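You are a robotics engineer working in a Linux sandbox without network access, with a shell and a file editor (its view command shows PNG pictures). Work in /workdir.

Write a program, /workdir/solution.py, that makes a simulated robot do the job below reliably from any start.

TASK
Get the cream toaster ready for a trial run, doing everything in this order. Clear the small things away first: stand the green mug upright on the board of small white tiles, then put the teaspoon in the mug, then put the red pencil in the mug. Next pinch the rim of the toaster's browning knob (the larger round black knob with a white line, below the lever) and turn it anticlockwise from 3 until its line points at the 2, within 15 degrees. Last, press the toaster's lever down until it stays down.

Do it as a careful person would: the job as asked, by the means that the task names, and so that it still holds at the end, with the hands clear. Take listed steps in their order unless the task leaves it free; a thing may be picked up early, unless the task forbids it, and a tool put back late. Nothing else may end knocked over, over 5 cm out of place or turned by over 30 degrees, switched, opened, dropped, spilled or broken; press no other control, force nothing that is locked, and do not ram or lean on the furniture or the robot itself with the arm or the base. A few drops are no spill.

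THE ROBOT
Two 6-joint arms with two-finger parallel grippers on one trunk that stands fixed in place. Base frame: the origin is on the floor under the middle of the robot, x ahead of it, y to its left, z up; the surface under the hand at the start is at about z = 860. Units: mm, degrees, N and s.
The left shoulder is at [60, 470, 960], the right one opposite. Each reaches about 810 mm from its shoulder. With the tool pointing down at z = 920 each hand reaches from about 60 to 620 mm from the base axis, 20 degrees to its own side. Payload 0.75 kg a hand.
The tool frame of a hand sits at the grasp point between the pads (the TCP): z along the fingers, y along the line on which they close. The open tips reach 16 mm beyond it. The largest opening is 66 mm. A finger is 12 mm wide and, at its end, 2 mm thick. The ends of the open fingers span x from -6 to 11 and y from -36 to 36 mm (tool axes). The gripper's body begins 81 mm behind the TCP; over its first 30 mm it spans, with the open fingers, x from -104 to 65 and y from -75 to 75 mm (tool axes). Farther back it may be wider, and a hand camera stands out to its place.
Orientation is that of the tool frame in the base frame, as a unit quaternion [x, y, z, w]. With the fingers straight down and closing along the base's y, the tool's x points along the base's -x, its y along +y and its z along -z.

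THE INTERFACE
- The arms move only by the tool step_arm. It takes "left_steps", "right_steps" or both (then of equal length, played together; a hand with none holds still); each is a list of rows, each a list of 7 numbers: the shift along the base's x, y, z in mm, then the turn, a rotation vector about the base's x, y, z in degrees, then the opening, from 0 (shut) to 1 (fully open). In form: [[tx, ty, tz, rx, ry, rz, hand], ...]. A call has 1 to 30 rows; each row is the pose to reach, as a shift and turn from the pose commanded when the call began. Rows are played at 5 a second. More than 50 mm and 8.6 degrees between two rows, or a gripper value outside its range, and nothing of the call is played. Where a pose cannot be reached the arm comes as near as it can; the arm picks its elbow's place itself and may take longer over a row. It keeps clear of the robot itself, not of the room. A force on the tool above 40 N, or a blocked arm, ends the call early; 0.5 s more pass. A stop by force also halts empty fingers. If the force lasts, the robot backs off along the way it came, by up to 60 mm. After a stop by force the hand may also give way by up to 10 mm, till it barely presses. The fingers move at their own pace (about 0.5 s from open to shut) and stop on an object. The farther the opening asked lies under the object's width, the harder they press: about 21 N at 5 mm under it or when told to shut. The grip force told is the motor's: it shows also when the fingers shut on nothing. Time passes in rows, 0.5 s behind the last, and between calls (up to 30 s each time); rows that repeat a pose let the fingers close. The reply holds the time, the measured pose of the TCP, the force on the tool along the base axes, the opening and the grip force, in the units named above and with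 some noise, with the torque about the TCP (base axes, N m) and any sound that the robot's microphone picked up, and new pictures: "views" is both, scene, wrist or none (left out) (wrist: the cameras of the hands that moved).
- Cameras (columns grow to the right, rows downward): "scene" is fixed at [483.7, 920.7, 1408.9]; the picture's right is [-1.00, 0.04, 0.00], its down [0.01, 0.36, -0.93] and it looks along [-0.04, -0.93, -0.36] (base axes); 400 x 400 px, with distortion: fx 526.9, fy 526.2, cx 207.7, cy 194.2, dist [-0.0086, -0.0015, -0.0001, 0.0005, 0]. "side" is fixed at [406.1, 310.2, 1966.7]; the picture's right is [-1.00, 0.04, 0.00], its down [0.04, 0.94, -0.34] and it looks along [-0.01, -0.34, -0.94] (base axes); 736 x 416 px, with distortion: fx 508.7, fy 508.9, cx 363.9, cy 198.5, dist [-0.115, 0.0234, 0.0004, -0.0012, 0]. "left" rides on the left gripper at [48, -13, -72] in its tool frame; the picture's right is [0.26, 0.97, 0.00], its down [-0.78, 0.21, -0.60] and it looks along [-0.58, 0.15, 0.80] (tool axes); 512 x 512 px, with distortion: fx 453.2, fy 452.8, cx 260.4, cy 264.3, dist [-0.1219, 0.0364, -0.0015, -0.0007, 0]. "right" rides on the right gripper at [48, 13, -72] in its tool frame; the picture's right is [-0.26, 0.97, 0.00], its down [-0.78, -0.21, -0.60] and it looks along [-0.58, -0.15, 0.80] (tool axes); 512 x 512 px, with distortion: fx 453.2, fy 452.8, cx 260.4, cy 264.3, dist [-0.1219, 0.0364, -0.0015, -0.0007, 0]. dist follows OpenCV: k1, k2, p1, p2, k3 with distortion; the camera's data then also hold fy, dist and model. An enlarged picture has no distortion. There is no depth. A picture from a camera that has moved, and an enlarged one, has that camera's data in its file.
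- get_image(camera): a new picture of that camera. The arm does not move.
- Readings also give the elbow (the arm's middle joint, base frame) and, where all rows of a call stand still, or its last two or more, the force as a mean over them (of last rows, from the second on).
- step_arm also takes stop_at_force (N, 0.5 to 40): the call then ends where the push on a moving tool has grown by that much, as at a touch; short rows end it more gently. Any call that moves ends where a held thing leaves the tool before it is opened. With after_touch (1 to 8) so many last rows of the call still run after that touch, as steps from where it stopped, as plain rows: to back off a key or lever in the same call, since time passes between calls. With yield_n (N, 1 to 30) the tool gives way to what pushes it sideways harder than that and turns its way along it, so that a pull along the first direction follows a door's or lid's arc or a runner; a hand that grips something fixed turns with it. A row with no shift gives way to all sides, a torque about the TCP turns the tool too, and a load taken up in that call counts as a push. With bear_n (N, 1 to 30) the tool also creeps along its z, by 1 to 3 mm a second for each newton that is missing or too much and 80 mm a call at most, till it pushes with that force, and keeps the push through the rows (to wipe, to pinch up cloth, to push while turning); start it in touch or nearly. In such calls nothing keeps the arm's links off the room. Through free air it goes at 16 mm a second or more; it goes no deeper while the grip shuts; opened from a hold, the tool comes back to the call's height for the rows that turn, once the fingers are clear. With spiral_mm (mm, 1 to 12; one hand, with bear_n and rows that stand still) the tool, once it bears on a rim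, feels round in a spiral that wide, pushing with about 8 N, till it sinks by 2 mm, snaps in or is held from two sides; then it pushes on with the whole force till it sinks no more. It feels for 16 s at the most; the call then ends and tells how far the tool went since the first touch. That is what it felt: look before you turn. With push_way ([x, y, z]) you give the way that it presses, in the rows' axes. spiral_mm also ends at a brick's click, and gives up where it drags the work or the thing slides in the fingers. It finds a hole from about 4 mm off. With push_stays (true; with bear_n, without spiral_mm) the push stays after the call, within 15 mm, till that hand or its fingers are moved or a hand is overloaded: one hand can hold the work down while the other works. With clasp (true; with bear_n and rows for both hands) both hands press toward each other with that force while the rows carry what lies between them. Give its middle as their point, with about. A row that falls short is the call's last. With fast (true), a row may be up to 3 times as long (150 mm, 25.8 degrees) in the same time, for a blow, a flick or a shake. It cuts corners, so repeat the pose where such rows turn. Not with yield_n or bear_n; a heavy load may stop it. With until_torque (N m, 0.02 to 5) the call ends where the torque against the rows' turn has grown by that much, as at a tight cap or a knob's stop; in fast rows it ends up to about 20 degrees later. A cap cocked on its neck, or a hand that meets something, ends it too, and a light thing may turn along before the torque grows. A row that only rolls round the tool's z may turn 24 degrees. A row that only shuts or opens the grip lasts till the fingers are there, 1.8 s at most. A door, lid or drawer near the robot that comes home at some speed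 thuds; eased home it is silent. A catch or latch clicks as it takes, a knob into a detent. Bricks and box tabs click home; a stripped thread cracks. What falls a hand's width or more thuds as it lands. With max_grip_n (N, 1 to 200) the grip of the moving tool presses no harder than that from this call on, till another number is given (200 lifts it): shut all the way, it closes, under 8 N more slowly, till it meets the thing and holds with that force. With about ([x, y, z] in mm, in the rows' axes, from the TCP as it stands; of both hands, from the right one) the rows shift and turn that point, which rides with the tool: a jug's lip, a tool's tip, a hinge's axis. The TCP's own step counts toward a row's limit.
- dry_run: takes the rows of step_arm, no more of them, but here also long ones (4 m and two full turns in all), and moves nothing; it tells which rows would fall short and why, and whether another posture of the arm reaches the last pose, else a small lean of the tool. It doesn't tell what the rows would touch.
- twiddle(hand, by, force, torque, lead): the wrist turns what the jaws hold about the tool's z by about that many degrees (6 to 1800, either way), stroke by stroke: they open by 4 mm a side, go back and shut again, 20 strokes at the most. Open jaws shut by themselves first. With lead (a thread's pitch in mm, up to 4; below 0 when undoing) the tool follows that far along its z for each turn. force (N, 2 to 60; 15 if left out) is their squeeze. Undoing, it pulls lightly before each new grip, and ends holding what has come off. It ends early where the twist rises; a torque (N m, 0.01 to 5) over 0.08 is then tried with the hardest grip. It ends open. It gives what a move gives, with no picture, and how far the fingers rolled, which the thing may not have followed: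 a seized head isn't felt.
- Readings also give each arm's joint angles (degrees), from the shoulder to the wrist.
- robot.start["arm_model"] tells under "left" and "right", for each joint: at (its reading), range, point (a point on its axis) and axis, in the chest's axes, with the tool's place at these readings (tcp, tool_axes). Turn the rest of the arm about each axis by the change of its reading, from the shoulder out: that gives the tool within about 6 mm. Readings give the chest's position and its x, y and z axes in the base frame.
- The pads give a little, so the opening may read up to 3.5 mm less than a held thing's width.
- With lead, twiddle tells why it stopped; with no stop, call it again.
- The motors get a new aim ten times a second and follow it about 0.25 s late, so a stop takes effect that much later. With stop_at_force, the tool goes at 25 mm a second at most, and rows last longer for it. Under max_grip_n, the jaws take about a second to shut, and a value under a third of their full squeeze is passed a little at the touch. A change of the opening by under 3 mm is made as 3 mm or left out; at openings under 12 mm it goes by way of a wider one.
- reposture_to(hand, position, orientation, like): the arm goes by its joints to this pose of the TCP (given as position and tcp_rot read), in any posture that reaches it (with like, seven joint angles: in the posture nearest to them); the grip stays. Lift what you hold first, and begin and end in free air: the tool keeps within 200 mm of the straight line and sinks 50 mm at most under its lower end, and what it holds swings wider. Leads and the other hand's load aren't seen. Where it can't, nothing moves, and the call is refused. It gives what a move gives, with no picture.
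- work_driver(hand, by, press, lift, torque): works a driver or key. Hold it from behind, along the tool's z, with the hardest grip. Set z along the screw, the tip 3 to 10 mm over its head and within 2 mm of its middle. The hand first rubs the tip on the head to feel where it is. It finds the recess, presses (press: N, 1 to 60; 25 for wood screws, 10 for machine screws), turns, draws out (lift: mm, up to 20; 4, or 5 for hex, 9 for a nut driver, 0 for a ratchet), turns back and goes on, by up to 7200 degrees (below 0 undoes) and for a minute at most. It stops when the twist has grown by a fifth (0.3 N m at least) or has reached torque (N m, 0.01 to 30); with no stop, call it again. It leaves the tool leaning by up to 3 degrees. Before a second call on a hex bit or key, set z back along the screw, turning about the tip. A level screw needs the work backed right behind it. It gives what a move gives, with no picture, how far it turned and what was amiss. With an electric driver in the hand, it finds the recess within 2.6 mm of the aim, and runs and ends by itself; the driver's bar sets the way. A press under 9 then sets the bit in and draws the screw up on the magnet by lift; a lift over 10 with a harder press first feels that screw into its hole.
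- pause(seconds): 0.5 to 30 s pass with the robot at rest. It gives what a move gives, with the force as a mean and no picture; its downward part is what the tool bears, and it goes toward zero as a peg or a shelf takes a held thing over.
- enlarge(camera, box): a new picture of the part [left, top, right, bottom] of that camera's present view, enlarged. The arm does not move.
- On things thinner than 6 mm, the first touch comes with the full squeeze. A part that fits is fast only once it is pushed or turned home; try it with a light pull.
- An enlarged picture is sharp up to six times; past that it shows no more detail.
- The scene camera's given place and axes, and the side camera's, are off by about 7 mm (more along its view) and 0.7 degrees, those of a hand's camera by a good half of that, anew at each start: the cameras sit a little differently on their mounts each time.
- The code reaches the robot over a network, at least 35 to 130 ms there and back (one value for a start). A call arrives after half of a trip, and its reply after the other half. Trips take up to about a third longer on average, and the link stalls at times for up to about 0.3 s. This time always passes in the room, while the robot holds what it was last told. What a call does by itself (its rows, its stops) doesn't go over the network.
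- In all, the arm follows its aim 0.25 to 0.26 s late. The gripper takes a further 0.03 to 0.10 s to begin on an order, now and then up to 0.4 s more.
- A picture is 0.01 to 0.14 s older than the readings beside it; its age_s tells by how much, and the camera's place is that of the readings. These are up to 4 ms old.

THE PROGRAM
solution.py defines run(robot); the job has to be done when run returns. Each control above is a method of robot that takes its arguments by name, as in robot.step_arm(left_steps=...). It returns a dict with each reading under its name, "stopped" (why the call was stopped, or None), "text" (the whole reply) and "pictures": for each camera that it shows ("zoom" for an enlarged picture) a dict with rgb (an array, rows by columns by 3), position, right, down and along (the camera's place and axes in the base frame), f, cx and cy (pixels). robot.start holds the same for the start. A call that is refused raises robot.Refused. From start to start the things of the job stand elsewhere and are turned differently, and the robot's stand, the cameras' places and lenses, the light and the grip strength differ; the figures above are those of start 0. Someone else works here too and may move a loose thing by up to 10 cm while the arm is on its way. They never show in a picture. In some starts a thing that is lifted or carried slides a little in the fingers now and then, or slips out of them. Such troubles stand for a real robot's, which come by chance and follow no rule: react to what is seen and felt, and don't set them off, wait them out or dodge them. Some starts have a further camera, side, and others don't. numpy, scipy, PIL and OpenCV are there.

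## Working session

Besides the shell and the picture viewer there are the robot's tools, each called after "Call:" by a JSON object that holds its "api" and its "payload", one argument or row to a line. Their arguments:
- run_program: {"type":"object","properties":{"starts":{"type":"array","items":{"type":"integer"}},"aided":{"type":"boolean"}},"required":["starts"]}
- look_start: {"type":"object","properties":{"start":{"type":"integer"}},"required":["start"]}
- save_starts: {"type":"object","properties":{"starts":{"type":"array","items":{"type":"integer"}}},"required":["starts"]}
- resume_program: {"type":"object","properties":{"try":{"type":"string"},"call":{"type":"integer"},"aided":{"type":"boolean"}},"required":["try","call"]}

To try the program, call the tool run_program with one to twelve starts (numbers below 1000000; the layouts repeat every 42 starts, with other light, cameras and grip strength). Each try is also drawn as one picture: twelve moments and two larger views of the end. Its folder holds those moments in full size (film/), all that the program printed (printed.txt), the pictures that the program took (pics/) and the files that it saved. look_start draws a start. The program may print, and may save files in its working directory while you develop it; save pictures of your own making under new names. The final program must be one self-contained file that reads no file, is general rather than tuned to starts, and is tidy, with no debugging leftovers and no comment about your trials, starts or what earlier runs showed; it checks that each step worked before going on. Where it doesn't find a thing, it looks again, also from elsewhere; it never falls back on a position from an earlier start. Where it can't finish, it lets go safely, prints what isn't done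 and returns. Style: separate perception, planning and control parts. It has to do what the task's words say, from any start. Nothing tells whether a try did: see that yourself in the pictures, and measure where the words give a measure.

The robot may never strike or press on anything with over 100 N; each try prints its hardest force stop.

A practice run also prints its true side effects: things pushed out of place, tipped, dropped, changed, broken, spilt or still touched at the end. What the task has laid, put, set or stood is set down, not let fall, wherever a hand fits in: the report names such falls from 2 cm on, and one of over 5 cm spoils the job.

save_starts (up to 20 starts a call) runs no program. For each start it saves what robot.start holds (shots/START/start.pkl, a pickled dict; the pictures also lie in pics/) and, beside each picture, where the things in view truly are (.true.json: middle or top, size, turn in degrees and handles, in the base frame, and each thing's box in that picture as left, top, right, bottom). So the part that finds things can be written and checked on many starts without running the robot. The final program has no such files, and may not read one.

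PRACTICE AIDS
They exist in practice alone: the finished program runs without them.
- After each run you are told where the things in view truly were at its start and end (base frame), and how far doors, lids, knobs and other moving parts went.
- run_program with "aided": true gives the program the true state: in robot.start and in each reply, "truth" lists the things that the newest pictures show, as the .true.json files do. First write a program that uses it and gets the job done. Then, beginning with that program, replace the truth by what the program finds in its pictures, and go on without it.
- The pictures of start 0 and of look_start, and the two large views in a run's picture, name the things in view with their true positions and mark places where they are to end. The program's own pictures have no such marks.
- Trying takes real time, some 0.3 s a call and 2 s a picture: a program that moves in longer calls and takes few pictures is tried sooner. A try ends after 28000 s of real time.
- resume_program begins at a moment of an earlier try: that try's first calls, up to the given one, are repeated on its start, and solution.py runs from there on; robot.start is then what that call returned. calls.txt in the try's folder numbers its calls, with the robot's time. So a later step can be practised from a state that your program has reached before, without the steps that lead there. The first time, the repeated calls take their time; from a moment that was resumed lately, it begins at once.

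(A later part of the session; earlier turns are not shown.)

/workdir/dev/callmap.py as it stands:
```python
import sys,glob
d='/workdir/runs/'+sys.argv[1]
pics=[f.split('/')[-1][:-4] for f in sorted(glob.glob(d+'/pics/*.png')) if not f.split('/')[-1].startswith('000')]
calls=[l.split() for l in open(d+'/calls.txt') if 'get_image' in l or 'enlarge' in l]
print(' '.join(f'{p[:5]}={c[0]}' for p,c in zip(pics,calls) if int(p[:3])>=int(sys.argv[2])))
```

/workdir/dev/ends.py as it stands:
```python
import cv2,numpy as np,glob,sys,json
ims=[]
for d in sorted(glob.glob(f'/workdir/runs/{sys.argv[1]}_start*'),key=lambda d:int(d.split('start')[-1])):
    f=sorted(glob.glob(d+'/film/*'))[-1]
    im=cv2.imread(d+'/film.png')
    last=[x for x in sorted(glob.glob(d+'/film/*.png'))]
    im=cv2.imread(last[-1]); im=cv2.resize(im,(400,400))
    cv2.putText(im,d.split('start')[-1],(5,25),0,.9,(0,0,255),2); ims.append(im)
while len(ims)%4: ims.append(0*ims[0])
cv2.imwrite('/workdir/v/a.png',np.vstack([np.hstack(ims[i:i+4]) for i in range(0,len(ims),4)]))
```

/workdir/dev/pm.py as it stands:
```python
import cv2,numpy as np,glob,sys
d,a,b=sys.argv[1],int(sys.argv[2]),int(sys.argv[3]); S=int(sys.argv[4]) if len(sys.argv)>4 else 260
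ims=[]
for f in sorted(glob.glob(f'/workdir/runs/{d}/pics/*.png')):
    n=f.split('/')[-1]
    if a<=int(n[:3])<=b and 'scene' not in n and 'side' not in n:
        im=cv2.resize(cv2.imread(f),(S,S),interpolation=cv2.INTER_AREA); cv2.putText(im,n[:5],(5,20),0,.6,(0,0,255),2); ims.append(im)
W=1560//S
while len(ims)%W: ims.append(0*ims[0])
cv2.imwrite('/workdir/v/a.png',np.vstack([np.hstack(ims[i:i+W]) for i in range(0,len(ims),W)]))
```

Call:
{"api": "run_program", "payload": {
  "starts": [183,184,185,186,187,188,189,190,191,192,193,194]
}}

```text
start 183: the program ran to its end; ended at 431 s after 193 calls; force stops 0; side effects: none; picture: runs/063_start183/film.png
truly, at the start (base frame, mm): mug middle [636.0, 112.0, 907.0], turned 165.0 degrees; tile sample board middle [384.0, 250.0, 871.0], turned -90.0 degrees; teaspoon middle [343.0, -7.0, 867.0], turned -76.0 degrees; pencil middle [484.0, -121.0, 864.0], turned 103.0 degrees; toaster browning dial middle [516.0, -80.0, 898.0], turned to 100.0 degrees (shut 0.0, open 250.0); toaster lever middle [625.0, -50.0, 986.0], slid to -0.0 (shut 0.0, open 76.0); toaster cancel button middle [519.0, -20.0, 898.0], slid to -0.0 (shut 0.0, open 2.0)
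truly, at the end (base frame, mm): mug middle [378.0, 269.0, 930.0], turned 100.0 degrees; tile sample board middle [384.0, 250.0, 871.0], turned -90.0 degrees; teaspoon middle [403.0, 259.0, 954.0], turned -159.0 degrees; pencil middle [400.0, 250.0, 960.0], turned -167.0 degrees; toaster browning dial middle [516.0, -79.0, 898.0], turned to 50.3 degrees (shut 0.0, open 250.0); toaster lever middle [625.0, -49.0, 911.0], slid to 75.4 (shut 0.0, open 76.0); marked panel middle [384.0, 540.0, 875.0], turned -90.0 degrees; MDF panel middle [384.0, 830.0, 875.0], turned -90.0 degrees
truly, parts that move: toaster browning dial turns from 0 (shut) to 250 (open) degrees: 100 at the start, 47 to 100 on the way, 50.3 at the end; toaster lever slides from 0 (shut) to 76 (open) mm: -0 at the start, -0 to 76 on the way, 75.4 at the end; toaster cancel button slides from 0 (shut) to 2 (open) mm: -0 at the start, -0 to -0 on the way, -0 at the end; vacuum lifter plunger slides from 0 (shut) to 20 (open) mm: -0 at the start, -0 to -0 on the way, -0 at the end; vacuum release button slides from 0 (shut) to 4 (open) mm: -0 at the start, -0 to -0 on the way, -0 at the end
The toaster is ready.

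start 184: the program ran to its end; ended at 452 s after 211 calls; force stops 0; side effects: none; picture: runs/063_start184/film.png
truly, at the start (base frame, mm): mug middle [619.0, 94.0, 907.0], turned 15.0 degrees; tile sample board middle [371.0, 248.0, 871.0], turned 5.0 degrees; teaspoon middle [414.0, 27.0, 867.0], turned 133.0 degrees; pencil middle [458.0, -196.0, 864.0], turned -82.0 degrees; toaster browning dial middle [551.0, -109.0, 898.0], turned to 100.0 degrees (shut 0.0, open 250.0); toaster lever middle [661.0, -79.0, 986.0], slid to -0.0 (shut 0.0, open 76.0); marked panel middle [420.0, 511.0, 875.0], turned -90.0 degrees; toaster cancel button middle [555.0, -49.0, 898.0], slid to -0.0 (shut 0.0, open 2.0)
truly, at the end (base frame, mm): mug middle [387.0, 238.0, 930.0], turned -32.0 degrees; tile sample board middle [371.0, 248.0, 871.0], turned 5.0 degrees; teaspoon middle [394.0, 255.0, 954.0], turned -160.0 degrees; pencil middle [390.0, 249.0, 960.0], turned -166.0 degrees; toaster browning dial middle [551.0, -109.0, 898.0], turned to 50.4 degrees (shut 0.0, open 250.0); toaster lever middle [661.0, -79.0, 911.0], slid to 75.4 (shut 0.0, open 76.0); marked panel middle [420.0, 511.0, 875.0], turned -90.0 degrees; MDF panel middle [420.0, 801.0, 875.0], turned -90.0 degrees
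truly, parts that move: toaster browning dial turns from 0 (shut) to 250 (open) degrees: 100 at the start, 50.4 to 100 on the way, 50.4 at the end; toaster lever slides from 0 (shut) to 76 (open) mm: -0 at the start, -0 to 76 on the way, 75.4 at the end; toaster cancel button slides from 0 (shut) to 2 (open) mm: -0 at the start, -0 to -0 on the way, -0 at the end; vacuum lifter plunger slides from 0 (shut) to 20 (open) mm: -0 at the start, -0 to -0 on the way, -0 at the end; vacuum release button slides from 0 (shut) to 4 (open) mm: -0 at the start, -0 to -0 on the way, -0 at the end
The toaster is ready.

start 185: the program ran to its end; ended at 417 s after 192 calls; force stops 0; side effects: none; picture: runs/063_start185/film.png
truly, at the start (base frame, mm): mug middle [610.0, 110.0, 907.0], turned 28.0 degrees; tile sample board middle [384.0, 250.0, 871.0], turned -90.0 degrees; teaspoon middle [328.0, 33.0, 867.0], turned 59.0 degrees; pencil middle [481.0, -182.0, 864.0], turned 15.0 degrees; toaster browning dial middle [516.0, -80.0, 898.0], turned to 100.0 degrees (shut 0.0, open 250.0); toaster lever middle [625.0, -50.0, 986.0], slid to -0.0 (shut 0.0, open 76.0); marked panel middle [384.0, 540.0, 875.0], turned -90.0 degrees; MDF panel middle [384.0, 830.0, 875.0], turned -90.0 degrees
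truly, at the end (base frame, mm): mug middle [401.0, 242.0, 930.0], turned -19.0 degrees; tile sample board middle [384.0, 250.0, 871.0], turned -90.0 degrees; teaspoon middle [405.0, 256.0, 953.0], turned -166.0 degrees; pencil middle [402.0, 250.0, 960.0], turned -176.0 degrees; toaster browning dial middle [516.0, -79.0, 898.0], turned to 50.5 degrees (shut 0.0, open 250.0); toaster lever middle [626.0, -50.0, 911.0], slid to 75.4 (shut 0.0, open 76.0); marked panel middle [384.0, 540.0, 875.0], turned -90.0 degrees; MDF panel middle [384.0, 830.0, 875.0], turned -90.0 degrees
truly, parts that move: toaster browning dial turns from 0 (shut) to 250 (open) degrees: 100 at the start, 44.9 to 100.2 on the way, 50.5 at the end; toaster lever slides from 0 (shut) to 76 (open) mm: -0 at the start, -0 to 76 on the way, 75.4 at the end; toaster cancel button slides from 0 (shut) to 2 (open) mm: -0 at the start, -0 to -0 on the way, -0 at the end; vacuum lifter plunger slides from 0 (shut) to 20 (open) mm: -0 at the start, -0 to -0 on the way, -0 at the end
The toaster is ready.

start 186: the program ran to its end; ended at 399 s after 185 calls; force stops 0; side effects: none; picture: runs/063_start186/film.png
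truly, at the start (base frame, mm): mug middle [613.0, 149.0, 907.0], turned -1.0 degrees; tile sample board middle [380.0, 250.0, 871.0], turned -90.0 degrees; teaspoon middle [344.0, -4.0, 867.0], turned -91.0 degrees; pencil middle [455.0, -239.0, 864.0], turned 76.0 degrees; toaster browning dial middle [512.0, -80.0, 898.0], turned to 100.0 degrees (shut 0.0, open 250.0); toaster lever middle [621.0, -50.0, 986.0], slid to -0.0 (shut 0.0, open 76.0); toaster cancel button middle [515.0, -20.0, 898.0], slid to -0.0 (shut 0.0, open 2.0)
truly, at the end (base frame, mm): mug middle [386.0, 227.0, 930.0], turned -66.0 degrees; tile sample board middle [380.0, 250.0, 871.0], turned -90.0 degrees; teaspoon middle [399.0, 253.0, 954.0], turned -152.0 degrees; pencil middle [398.0, 245.0, 960.0], turned -156.0 degrees; toaster browning dial middle [512.0, -79.0, 898.0], turned to 49.5 degrees (shut 0.0, open 250.0); toaster lever middle [621.0, -50.0, 911.0], slid to 75.4 (shut 0.0, open 76.0); marked panel middle [380.0, 540.0, 875.0], turned -90.0 degrees; MDF panel middle [380.0, 830.0, 875.0], turned -90.0 degrees
truly, parts that move: toaster browning dial turns from 0 (shut) to 250 (open) degrees: 100 at the start, 49.3 to 100 on the way, 49.5 at the end; toaster lever slides from 0 (shut) to 76 (open) mm: -0 at the start, -0 to 75.5 on the way, 75.4 at the end; toaster cancel button slides from 0 (shut) to 2 (open) mm: -0 at the start, -0 to -0 on the way, -0 at the end; vacuum lifter plunger slides from 0 (shut) to 20 (open) mm: -0 at the start, -0 to -0 on the way, -0 at the end; vacuum release button slides from 0 (shut) to 4 (open) mm: -0 at the start, -0 to -0 on the way, -0 at the end
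The toaster is ready.

start 187: the program ran to its end; ended at 444 s after 209 calls; force stops 0; side effects: none; picture: runs/063_start187/film.png
truly, at the start (base frame, mm): mug middle [617.0, 168.0, 907.0], turned 27.0 degrees; tile sample board middle [387.0, 226.0, 871.0], turned -90.0 degrees; teaspoon middle [375.0, 48.0, 867.0], turned 19.0 degrees; pencil middle [363.0, -145.0, 864.0], turned 14.0 degrees; toaster browning dial middle [514.0, -30.0, 898.0], turned to 100.0 degrees (shut 0.0, open 250.0); toaster lever middle [623.0, 0.0, 986.0], slid to -0.0 (shut 0.0, open 76.0); marked panel middle [382.0, 590.0, 875.0], turned -90.0 degrees; MDF panel middle [382.0, 880.0, 875.0], turned -90.0 degrees
truly, at the end (base frame, mm): mug middle [404.0, 214.0, 930.0], turned -33.0 degrees; tile sample board middle [387.0, 226.0, 871.0], turned -90.0 degrees; teaspoon middle [397.0, 245.0, 955.0], turned -114.0 degrees; pencil middle [392.0, 225.0, 975.0], turned 11.0 degrees; toaster browning dial middle [513.0, -31.0, 898.0], turned to 49.8 degrees (shut 0.0, open 250.0); toaster lever middle [622.0, -1.0, 911.0], slid to 75.4 (shut 0.0, open 76.0); marked panel middle [382.0, 590.0, 875.0], turned -90.0 degrees; MDF panel middle [382.0, 880.0, 875.0], turned -90.0 degrees
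truly, parts that move: toaster browning dial turns from 0 (shut) to 250 (open) degrees: 100 at the start, 49.7 to 102.3 on the way, 49.8 at the end; toaster lever slides from 0 (shut) to 76 (open) mm: -0 at the start, -0 to 75.7 on the way, 75.4 at the end; toaster cancel button slides from 0 (shut) to 2 (open) mm: -0 at the start, -0 to -0 on the way, -0 at the end; vacuum lifter plunger slides from 0 (shut) to 20 (open) mm: -0 at the start, -0 to -0 on the way, -0 at the end
The toaster is ready.

start 188: the program ran to its end; ended at 574 s after 274 calls; force stops 0; side effects: none; picture: runs/063_start188/film.png
truly, at the start (base frame, mm): mug middle [613.0, 183.0, 907.0], turned 24.0 degrees; tile sample board middle [372.0, 286.0, 871.0], turned 0.0 degrees; teaspoon middle [429.0, -7.0, 867.0], turned -125.0 degrees; pencil middle [360.0, -137.0, 864.0], turned 34.0 degrees; toaster browning dial middle [552.0, -20.0, 898.0], turned to 100.0 degrees (shut 0.0, open 250.0); toaster lever middle [661.0, 10.0, 986.0], slid to -0.0 (shut 0.0, open 76.0); marked panel middle [420.0, 600.0, 875.0], turned -90.0 degrees; MDF panel middle [420.0, 890.0, 875.0], turned -90.0 degrees
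truly, at the end (base frame, mm): mug middle [387.0, 272.0, 930.0], turned -28.0 degrees; tile sample board middle [372.0, 286.0, 871.0], turned 0.0 degrees; teaspoon middle [361.0, 259.0, 956.0], turned 71.0 degrees; pencil middle [398.0, 292.0, 971.0], turned 31.0 degrees; toaster browning dial middle [552.0, -20.0, 898.0], turned to 50.0 degrees (shut 0.0, open 250.0); toaster lever middle [661.0, 10.0, 911.0], slid to 75.4 (shut 0.0, open 76.0); marked panel middle [420.0, 600.0, 875.0], turned -90.0 degrees
truly, parts that move: toaster browning dial turns from 0 (shut) to 250 (open) degrees: 100 at the start, 49.9 to 101.2 on the way, 50 at the end; toaster lever slides from 0 (shut) to 76 (open) mm: -0 at the start, -0 to 75.9 on the way, 75.4 at the end; toaster cancel button slides from 0 (shut) to 2 (open) mm: -0 at the start, -0 to -0 on the way, -0 at the end; vacuum lifter plunger slides from 0 (shut) to 20 (open) mm: -0 at the start, -0 to -0 on the way, -0 at the end; vacuum release button slides from 0 (shut) to 4 (open) mm: -0 at the start, -0 to -0 on the way, -0 at the end
Setback: the left arm reports: stopped in row 8 (left hand): the held thing left the tool; the commanded pose is now the measured one.
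Setback: the right arm reports: stopped in row 6 (right hand): the held thing left the tool; the commanded pose is now the measured one.
Setback: the right arm reports: stopped in row 8 (right hand): the held thing left the tool; the commanded pose is now the measured one.
The toaster is ready.

start 189: the program ran to its end; ended at 577 s after 299 calls; force stops 0; side effects: none; picture: runs/063_start189/film.png
truly, at the start (base frame, mm): mug middle [648.0, 122.0, 907.0], turned 169.0 degrees; tile sample board middle [410.0, 272.0, 871.0], turned 95.0 degrees; teaspoon middle [406.0, 36.0, 867.0], turned 150.0 degrees; pencil middle [494.0, -209.0, 864.0], turned 41.0 degrees; toaster browning dial middle [573.0, -80.0, 898.0], turned to 100.0 degrees (shut 0.0, open 250.0); toaster lever middle [682.0, -50.0, 986.0], slid to -0.0 (shut 0.0, open 76.0)
truly, at the end (base frame, mm): mug middle [403.0, 267.0, 930.0], turned -132.0 degrees; tile sample board middle [410.0, 272.0, 871.0], turned 95.0 degrees; teaspoon middle [433.0, 282.0, 951.0], turned -171.0 degrees; pencil middle [430.0, 295.0, 962.0], turned 24.0 degrees; toaster browning dial middle [572.0, -79.0, 898.0], turned to 50.1 degrees (shut 0.0, open 250.0); toaster lever middle [682.0, -50.0, 911.0], slid to 75.4 (shut 0.0, open 76.0); marked panel middle [441.0, 540.0, 875.0], turned -90.0 degrees; MDF panel middle [441.0, 830.0, 875.0], turned -90.0 degrees
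truly, parts that move: toaster browning dial turns from 0 (shut) to 250 (open) degrees: 100 at the start, 50.1 to 100 on the way, 50.1 at the end; toaster lever slides from 0 (shut) to 76 (open) mm: -0 at the start, -0 to 76 on the way, 75.4 at the end; toaster cancel button slides from 0 (shut) to 2 (open) mm: -0 at the start, -0 to -0 on the way, -0 at the end; vacuum lifter plunger slides from 0 (shut) to 20 (open) mm: -0 at the start, -0 to -0 on the way, -0 at the end; vacuum release button slides from 0 (shut) to 4 (open) mm: -0 at the start, -0 to -0 on the way, -0 at the end
Setback: the left arm reports: stopped in row 5 (left hand): the held thing left the tool; the commanded pose is now the measured one.
Setback: the left arm reports: stopped in row 7 (left hand): the held thing left the tool; the commanded pose is now the measured one.
Setback: the left arm reports: stopped in row 5 (left hand): the held thing left the tool; the commanded pose is now the measured one.
The toaster is ready.

start 190: the program ran to its end; ended at 510 s after 236 calls; force stops 0; side effects: none; picture: runs/063_start190/film.png
truly, at the start (base frame, mm): mug middle [643.0, 125.0, 907.0], turned -146.0 degrees; tile sample board middle [401.0, 289.0, 871.0], turned 10.0 degrees; teaspoon middle [444.0, 7.0, 867.0], turned 103.0 degrees; pencil middle [405.0, -221.0, 864.0], turned -152.0 degrees; toaster browning dial middle [552.0, -69.0, 898.0], turned to 100.0 degrees (shut 0.0, open 250.0); toaster lever middle [661.0, -39.0, 986.0], slid to -0.0 (shut 0.0, open 76.0); marked panel middle [420.0, 551.0, 875.0], turned -90.0 degrees; MDF panel middle [420.0, 841.0, 875.0], turned -90.0 degrees
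truly, at the end (base frame, mm): mug middle [416.0, 281.0, 930.0], turned -70.0 degrees; tile sample board middle [401.0, 289.0, 871.0], turned 10.0 degrees; teaspoon middle [428.0, 311.0, 954.0], turned -151.0 degrees; pencil middle [429.0, 298.0, 960.0], turned -160.0 degrees; toaster browning dial middle [551.0, -70.0, 898.0], turned to 49.6 degrees (shut 0.0, open 250.0); toaster lever middle [661.0, -40.0, 911.0], slid to 75.4 (shut 0.0, open 76.0); marked panel middle [420.0, 551.0, 875.0], turned -90.0 degrees; MDF panel middle [420.0, 841.0, 875.0], turned -90.0 degrees
truly, parts that move: toaster browning dial turns from 0 (shut) to 250 (open) degrees: 100 at the start, 49.3 to 100.7 on the way, 49.6 at the end; toaster lever slides from 0 (shut) to 76 (open) mm: -0 at the start, -0 to 76 on the way, 75.4 at the end; toaster cancel button slides from 0 (shut) to 2 (open) mm: -0 at the start, -0 to -0 on the way, -0 at the end; vacuum lifter plunger slides from 0 (shut) to 20 (open) mm: -0 at the start, -0 to -0 on the way, -0 at the end; vacuum release button slides from 0 (shut) to 4 (open) mm: -0 at the start, -0 to -0 on the way, -0 at the end
Setback: the spoon is no longer where it was.
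The toaster is ready.

start 191: the program ran to its end; ended at 459 s after 216 calls; force stops 0; side effects: none; picture: runs/063_start191/film.png
truly, at the start (base frame, mm): mug middle [737.0, 170.0, 907.0], turned 10.0 degrees; tile sample board middle [470.0, 305.0, 871.0], turned -90.0 degrees; teaspoon middle [395.0, 102.0, 867.0], turned 91.0 degrees; pencil middle [475.0, -206.0, 864.0], turned 22.0 degrees; toaster browning dial middle [602.0, -25.0, 898.0], turned to 100.0 degrees (shut 0.0, open 250.0); toaster lever middle [711.0, 5.0, 986.0], slid to -0.0 (shut 0.0, open 76.0); marked panel middle [470.0, 595.0, 875.0], turned -90.0 degrees; MDF panel middle [470.0, 885.0, 875.0], turned -90.0 degrees
truly, at the end (base frame, mm): mug middle [489.0, 298.0, 930.0], turned -25.0 degrees; tile sample board middle [470.0, 305.0, 871.0], turned -90.0 degrees; teaspoon middle [495.0, 296.0, 955.0], turned 157.0 degrees; pencil middle [492.0, 307.0, 961.0], turned 11.0 degrees; toaster browning dial middle [601.0, -26.0, 898.0], turned to 50.4 degrees (shut 0.0, open 250.0); toaster lever middle [711.0, 4.0, 911.0], slid to 75.4 (shut 0.0, open 76.0); marked panel middle [470.0, 595.0, 875.0], turned -90.0 degrees
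truly, parts that move: toaster browning dial turns from 0 (shut) to 250 (open) degrees: 100 at the start, 46.5 to 100.6 on the way, 50.4 at the end; toaster lever slides from 0 (shut) to 76 (open) mm: -0 at the start, -0 to 75.9 on the way, 75.4 at the end; toaster cancel button slides from 0 (shut) to 2 (open) mm: -0 at the start, -0 to -0 on the way, -0 at the end; vacuum lifter plunger slides from 0 (shut) to 20 (open) mm: -0 at the start, -0 to -0 on the way, -0 at the end; vacuum release button slides from 0 (shut) to 4 (open) mm: -0 at the start, -0 to -0 on the way, -0 at the end
The toaster is ready.

start 192: the program ran to its end; ended at 648 s after 339 calls; force stops 0; side effects: none; picture: runs/063_start192/film.png
truly, at the start (base frame, mm): mug middle [573.0, 125.0, 907.0], turned 31.0 degrees; tile sample board middle [353.0, 250.0, 871.0], turned -90.0 degrees; teaspoon middle [323.0, -87.0, 867.0], turned -86.0 degrees; pencil middle [367.0, -238.0, 864.0], turned 90.0 degrees; toaster browning dial middle [485.0, -80.0, 898.0], turned to 100.0 degrees (shut 0.0, open 250.0); toaster lever middle [594.0, -50.0, 986.0], slid to -0.0 (shut 0.0, open 76.0); grout sponge middle [553.0, 250.0, 876.0]
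truly, at the end (base frame, mm): mug middle [363.0, 233.0, 930.0], turned -40.0 degrees; tile sample board middle [353.0, 250.0, 871.0], turned -90.0 degrees; teaspoon middle [370.0, 251.0, 953.0], turned -164.0 degrees; pencil middle [369.0, 245.0, 961.0], turned 10.0 degrees; toaster browning dial middle [484.0, -82.0, 898.0], turned to 50.4 degrees (shut 0.0, open 250.0); toaster lever middle [593.0, -51.0, 911.0], slid to 75.4 (shut 0.0, open 76.0); marked panel middle [353.0, 540.0, 875.0], turned -90.0 degrees; MDF panel middle [353.0, 830.0, 875.0], turned -90.0 degrees
truly, parts that move: toaster browning dial turns from 0 (shut) to 250 (open) degrees: 100 at the start, 46.5 to 100 on the way, 50.4 at the end; toaster lever slides from 0 (shut) to 76 (open) mm: -0 at the start, -0 to 76 on the way, 75.4 at the end; toaster cancel button slides from 0 (shut) to 2 (open) mm: -0 at the start, -0 to -0 on the way, -0 at the end; vacuum lifter plunger slides from 0 (shut) to 20 (open) mm: -0 at the start, -0 to -0 on the way, -0 at the end; vacuum release button slides from 0 (shut) to 4 (open) mm: -0 at the start, -0 to -0 on the way, -0 at the end
Setback: the spoon does not show in the fingers.
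Setback: no hand can reach to put the spoon in the mug.
The toaster is ready.

start 193: the program ran to its end; ended at 300 s after 144 calls; force stops 0; side effects: mug tipped; picture: runs/063_start193/film.png
truly, at the start (base frame, mm): mug middle [618.0, 101.0, 907.0], turned -110.0 degrees; tile sample board middle [366.0, 166.0, 871.0], turned -90.0 degrees; teaspoon middle [391.0, -103.0, 867.0], turned 134.0 degrees; pencil middle [370.0, -197.0, 864.0], turned -10.0 degrees; toaster browning dial middle [551.0, -95.0, 898.0], turned to 100.0 degrees (shut 0.0, open 250.0); toaster lever middle [661.0, -65.0, 986.0], slid to -0.0 (shut 0.0, open 76.0); marked panel middle [420.0, 525.0, 875.0], turned -90.0 degrees; toaster cancel button middle [555.0, -35.0, 898.0], slid to -0.0 (shut 0.0, open 2.0)
truly, at the end (base frame, mm): mug middle [658.0, 93.0, 891.0], turned -162.0 degrees; tile sample board middle [366.0, 166.0, 871.0], turned -90.0 degrees; teaspoon middle [391.0, -103.0, 867.0], turned 134.0 degrees; pencil middle [370.0, -197.0, 864.0], turned -10.0 degrees; toaster browning dial middle [551.0, -95.0, 898.0], turned to 100.0 degrees (shut 0.0, open 250.0); toaster lever middle [661.0, -65.0, 986.0], slid to -0.0 (shut 0.0, open 76.0); marked panel middle [420.0, 525.0, 875.0], turned -90.0 degrees
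truly, parts that move: toaster browning dial turns from 0 (shut) to 250 (open) degrees: 100 at the start, 100 to 100 on the way, 100 at the end; toaster lever slides from 0 (shut) to 76 (open) mm: -0 at the start, -0 to -0 on the way, -0 at the end; toaster cancel button slides from 0 (shut) to 2 (open) mm: -0 at the start, -0 to -0 on the way, -0 at the end; vacuum lifter plunger slides from 0 (shut) to 20 (open) mm: -0 at the start, -0 to -0 on the way, -0 at the end; vacuum release button slides from 0 (shut) to 4 (open) mm: -0 at the start, -0 to -0 on the way, -0 at the end
Setback: the left arm reports: stopped in row 12 (left hand): the held thing left the tool; the commanded pose is now the measured one.
Setback: the mug is no longer where it was.
Setback: the mug is no longer where it was.
Setback: the mug is no longer where it was.
Setback: the mug is no longer where it was.
Setback: the mug is no longer where it was.
Setback: the mug is no longer where it was.
Setback: the mug is no longer where it was.
Not done: standing the mug on the tile board; putting the spoon in the mug; putting the pencil in the mug; turning the knob to 2; pressing the lever down.

start 194: the program ran to its end; ended at 395 s after 169 calls; force stops 0; side effects: none; picture: runs/063_start194/film.png
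truly, at the start (base frame, mm): mug middle [653.0, 162.0, 907.0], turned 148.0 degrees; tile sample board middle [394.0, 331.0, 871.0], turned -4.0 degrees; teaspoon middle [415.0, 36.0, 867.0], turned -17.0 degrees; pencil middle [396.0, -131.0, 864.0], turned 143.0 degrees; toaster browning dial middle [552.0, -32.0, 898.0], turned to 100.0 degrees (shut 0.0, open 250.0); toaster lever middle [661.0, -2.0, 986.0], slid to -0.0 (shut 0.0, open 76.0)
truly, at the end (base frame, mm): mug middle [396.0, 345.0, 930.0], turned 77.0 degrees; tile sample board middle [394.0, 331.0, 871.0], turned -4.0 degrees; teaspoon middle [414.0, 340.0, 955.0], turned -152.0 degrees; pencil middle [411.0, 328.0, 961.0], turned 16.0 degrees; toaster browning dial middle [552.0, -32.0, 898.0], turned to 49.6 degrees (shut 0.0, open 250.0); toaster lever middle [661.0, -2.0, 911.0], slid to 75.4 (shut 0.0, open 76.0); marked panel middle [420.0, 588.0, 875.0], turned -90.0 degrees
truly, parts that move: toaster browning dial turns from 0 (shut) to 250 (open) degrees: 100 at the start, 49.4 to 100 on the way, 49.6 at the end; toaster lever slides from 0 (shut) to 76 (open) mm: -0 at the start, -0 to 76 on the way, 75.4 at the end; toaster cancel button slides from 0 (shut) to 2 (open) mm: -0 at the start, -0 to -0 on the way, -0 at the end; vacuum lifter plunger slides from 0 (shut) to 20 (open) mm: -0 at the start, -0 to -0 on the way, -0 at the end; vacuum release button slides from 0 (shut) to 4 (open) mm: -0 at the start, -0 to -0 on the way, -0 at the end
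The toaster is ready.
```

```bash
cd /workdir && python dev/ends.py 063 && cp v/a.png v/b.png && python dev/callmap.py 063_start193 50 | cut -c1-300; sed -n '44,62p' runs/063_start193/calls.txt | awk '{printf "%s:%.1f%s ", $1,$2-t,substr($4,1,1); t=$2}'; python dev/pm.py 063_start193 56 95 260; diff dev/src_with_righting/p5_task.py dev/src_pre_tidy/p5_task.py | head -5; ls -la --time-style=full-iso dev/src_with_righting dev/src_pre_tidy | head -20
```

```text
054_l=39 066_l=48 068_l=50 071_l=52 073_l=54 075_l=56 078_l=58 080_l=60 084_l=63 090_l=68 092_l=70 097_l=74 098_l=75 104_l=80 106_l=82 109_l=84 113_l=88 119_l=93 121_l=95 126_l=99 132_l=104 134_l=106 137_l=109 143_l=114 145_l=116 150_l=120 155_l=125 157_l=127 160_l=129 162_l=131 164_l=133 167_l=136 
44:121.8s 45:2.0s 46:4.5s 47:1.5s 48:0.1g 49:2.9s 50:0.2g 51:2.2s 52:0.1g 53:3.1s 54:0.2g 55:3.1s 56:0.2g 57:2.1s 58:0.2g 59:1.8s 60:0.2g 61:4.4s 62:1.5s 86a87,95
>     def watcher_for(self, arm, point):
>         """The other arm, parked with its camera turned towards a point."""
>         watcher = next(other for other in self.arms if other is not arm)
>         if self.active is watcher:
dev/src_pre_tidy:
total 108
drwxr-xr-x 2 agent agent  4096 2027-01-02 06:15:27.096352909 +0000 .
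drwxr-xr-x 6 agent agent  4096 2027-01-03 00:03:51.355017190 +0000 ..
-rw-r--r-- 1 agent agent  5859 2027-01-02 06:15:27.096242179 +0000 p1_base.py
-rw-r--r-- 1 agent agent 24140 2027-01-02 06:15:27.096290849 +0000 p2_vision.py
-rw-r--r-- 1 agent agent 13526 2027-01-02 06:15:27.096352909 +0000 p3_plan.py
-rw-r--r-- 1 agent agent 11285 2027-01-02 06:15:27.096367079 +0000 p3b_grasps.py
-rw-r--r-- 1 agent agent 11326 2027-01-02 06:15:27.096339889 +0000 p4_control.py
-rw-r--r-- 1 agent agent 26793 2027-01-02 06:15:27.096323439 +0000 p5_task.py

dev/src_with_righting:
total 108
drwxr-xr-x 2 agent agent  4096 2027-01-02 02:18:43.907583854 +0000 .
drwxr-xr-x 6 agent agent  4096 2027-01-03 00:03:51.355017190 +0000 ..
-rw-r--r-- 1 agent agent  5790 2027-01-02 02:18:43.907428324 +0000 p1_base.py
-rw-r--r-- 1 agent agent 22598 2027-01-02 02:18:43.907501554 +0000 p2_vision.py
-rw-r--r-- 1 agent agent 13129 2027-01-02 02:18:43.907583854 +0000 p3_plan.py
-rw-r--r-- 1 agent agent 11924 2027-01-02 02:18:43.907607114 +0000 p3b_grasps.py
-rw-r--r-- 1 agent agent 10444 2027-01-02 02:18:43.907560294 +0000 p4_control.py
```

View /workdir/v/b.png

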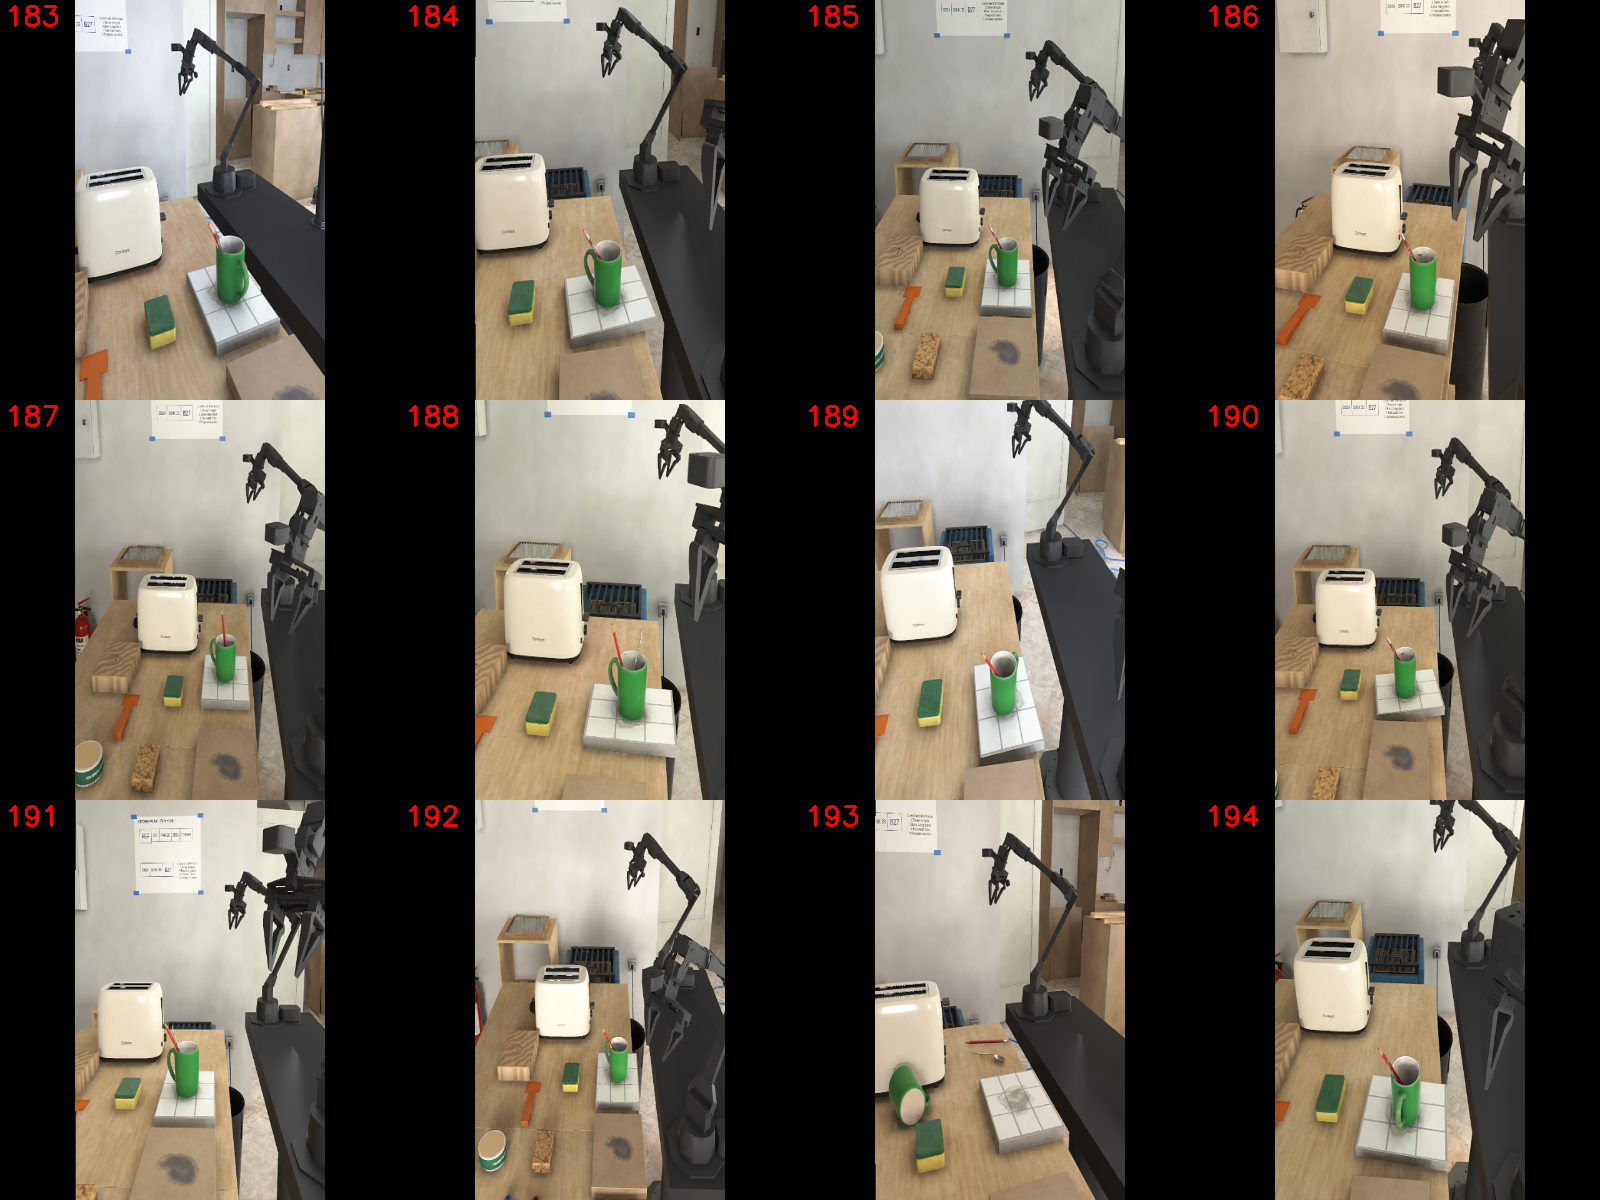

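View /workdir/v/a.png

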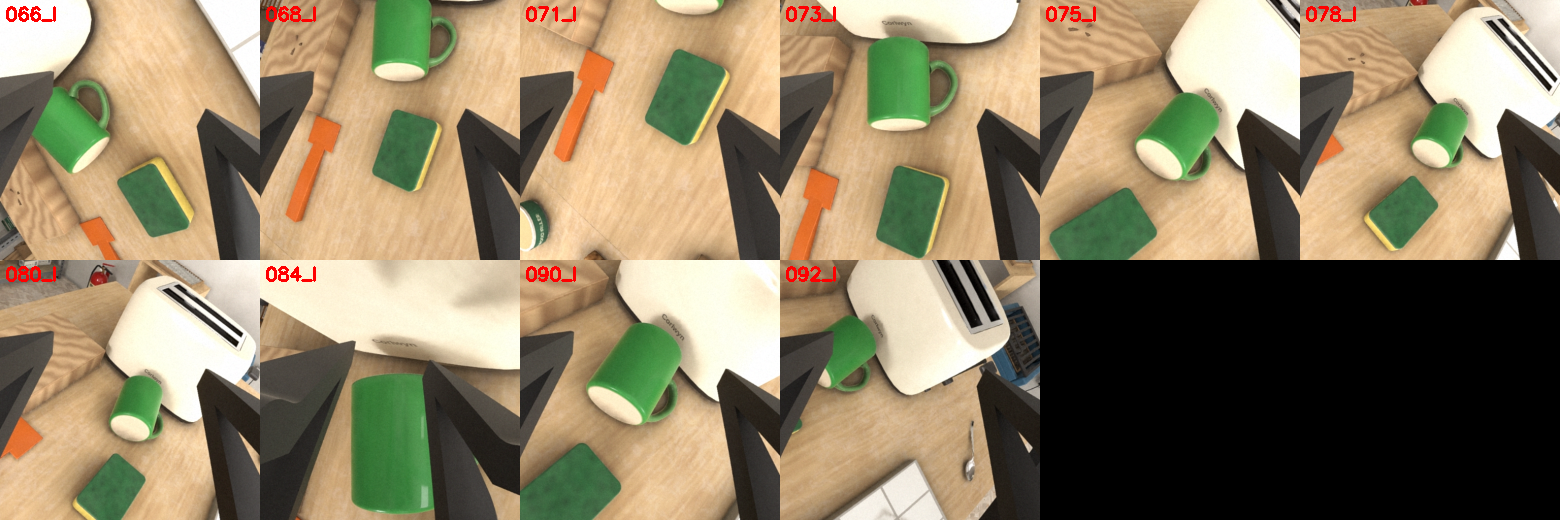

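```bash
cd /workdir && echo "runs with logs: $(ls runs/*/log.txt | wc -l)"; grep -H "SLIP mug" runs/*/log.txt | sed -E "s#runs/##; s#/log.txt: *SLIP##; s/\('teaspoon.*//; s/\('pencil.*//" | cut -c1-130; grep -n "CLUTTER =" src/p1_base.py; grep -n -i "right\(ing\|_mug\)\|lying\|fallen\|tipped" dev/src_with_righting/*.py | cut -c1-170; for s in 188 189; do python dev/callmap.py 063_start$s 0 | tr ' ' '\n' | grep _z | tr '\n' ' '; echo; done
```

```text
runs with logs: 164
018_start18 mug [562.4, 134.8, 990.3] [('mug', [606.0, 117.0, 907.0], 0), 
019_start21 mug [676.0, 149.1, 1000.5] [('mug', [657.0, 123.0, 907.0], 0), 
029_start22 mug [587.1, 198.1, 1006.6] [('mug', [626.0, 155.0, 907.0], 0), 
030_start13 mug [524.5, 175.5, 1021.1] [('mug', [523.0, 251.0, 891.0], 89), 
031_start13 mug [581.7, 173.5, 996.1] [('mug', [551.0, 134.0, 907.0], 0), 
031_start31 mug [552.7, 27.5, 1004.4] [('mug', [565.0, 27.0, 908.0], 0), 
031_start31 mug [533.6, -1.9, 1016.2] [('mug', [542.0, 40.0, 894.0], 87), 
033_start85 mug [432.6, 277.8, 1006.4] [('mug', [496.0, 233.0, 930.0], 0), 
033_start87 mug [557.8, 32.2, 1012.1] [('mug', [602.0, 31.0, 907.0], 0), 
036_start98 mug [683.6, 260.7, 1010.4] [('mug', [671.0, 212.0, 907.0], 0), 
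036_start98 mug [685.3, 270.1, 1011.1] [('mug', [678.0, 222.0, 907.0], 0), 
039_start115 mug [556.5, 33.6, 1019.0] [('mug', [585.0, 28.0, 907.0], 0), 
040_start115 mug [536.1, 45.0, 1011.0] [('mug', [580.0, 21.0, 907.0], 0), 
040_start127 mug [566.0, 142.9, 1004.6] [('mug', [592.0, 129.0, 908.0], 0), 
040_start127 mug [650.5, 170.8, 1003.3] [('mug', [669.0, 142.0, 907.0], 0), 
041_start135 mug [701.5, 271.4, 1011.8] [('mug', [717.0, 233.0, 907.0], 0), 
23:CLUTTER = 35.0                  # low things on the bench stay under this height
dev/src_with_righting/p1_base.py:50:# Lengthwise place, half width and height of the lying spoon (bowl ahead) and of the pencil's red part.
dev/src_with_righting/p1_base.py:163:# The frame of a fallen mug lies on the ground under its foot, with x towards its mouth; this leads to the mug's own.
dev/src_with_righting/p2_vision.py:259:    """A long thin thing lying on a surface, with free surface along both its sides."""
dev/src_with_righting/p3b_grasps.py:78:def plan_mug_righting(chain, room, fallen, handle_side):
dev/src_with_righting/p3b_grasps.py:79:    """Pinch the rim of a fallen mug across from its handle, and raise it while the foot slides underneath."""
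dev/src_with_righting/p3b_grasps.py:82:    approach = (fallen @ ON_ITS_SIDE @ holds)[:, None] @ shift(z=np.array([-70, -35, 0]))
dev/src_with_righting/p3b_grasps.py:86:    middles = fallen @ shift(MUG_HEIGHT / 2) @ turn("z", swings * ramp(shares, 0.3, 1))
143_z=115 145_z=117 249_z=212 254_z=217 
155_z=126 157_z=128 267_z=229 269_z=231 
```

```bash
cd /workdir && cmp solution.py dev/final_v2.py && cmp solution.py runs/063_start194/solution.py && echo "solution.py is the file that was tried" && python -c "import solution" && rm -rf __pycache__ && sed -n 1,22p solution.py
```

```text
solution.py is the file that was tried
"""Get the toaster ready: mug on the tile board, spoon and pencil in the mug, knob to 2, lever down.

The parts are: sizes and geometry; perception, which fits the things' shapes to pictures; planning of holds, views and
routes; control of one arm; and the job, which calibrates the arms on the tile board and then does and checks each step.

Units are mm, degrees and N. A pose is a 4x4 matrix in the base frame; most helpers also take stacks of them.
"""
from collections import namedtuple
from contextlib import suppress
from functools import partial

import cv2
import numpy as np
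from scipy.optimize import least_squares
from scipy.spatial import ConvexHull
from scipy.spatial.transform import Rotation

# ======================================================================================================
# Sizes of the things
# ======================================================================================================

BENCH = 860.0                   # height of the bench top
```

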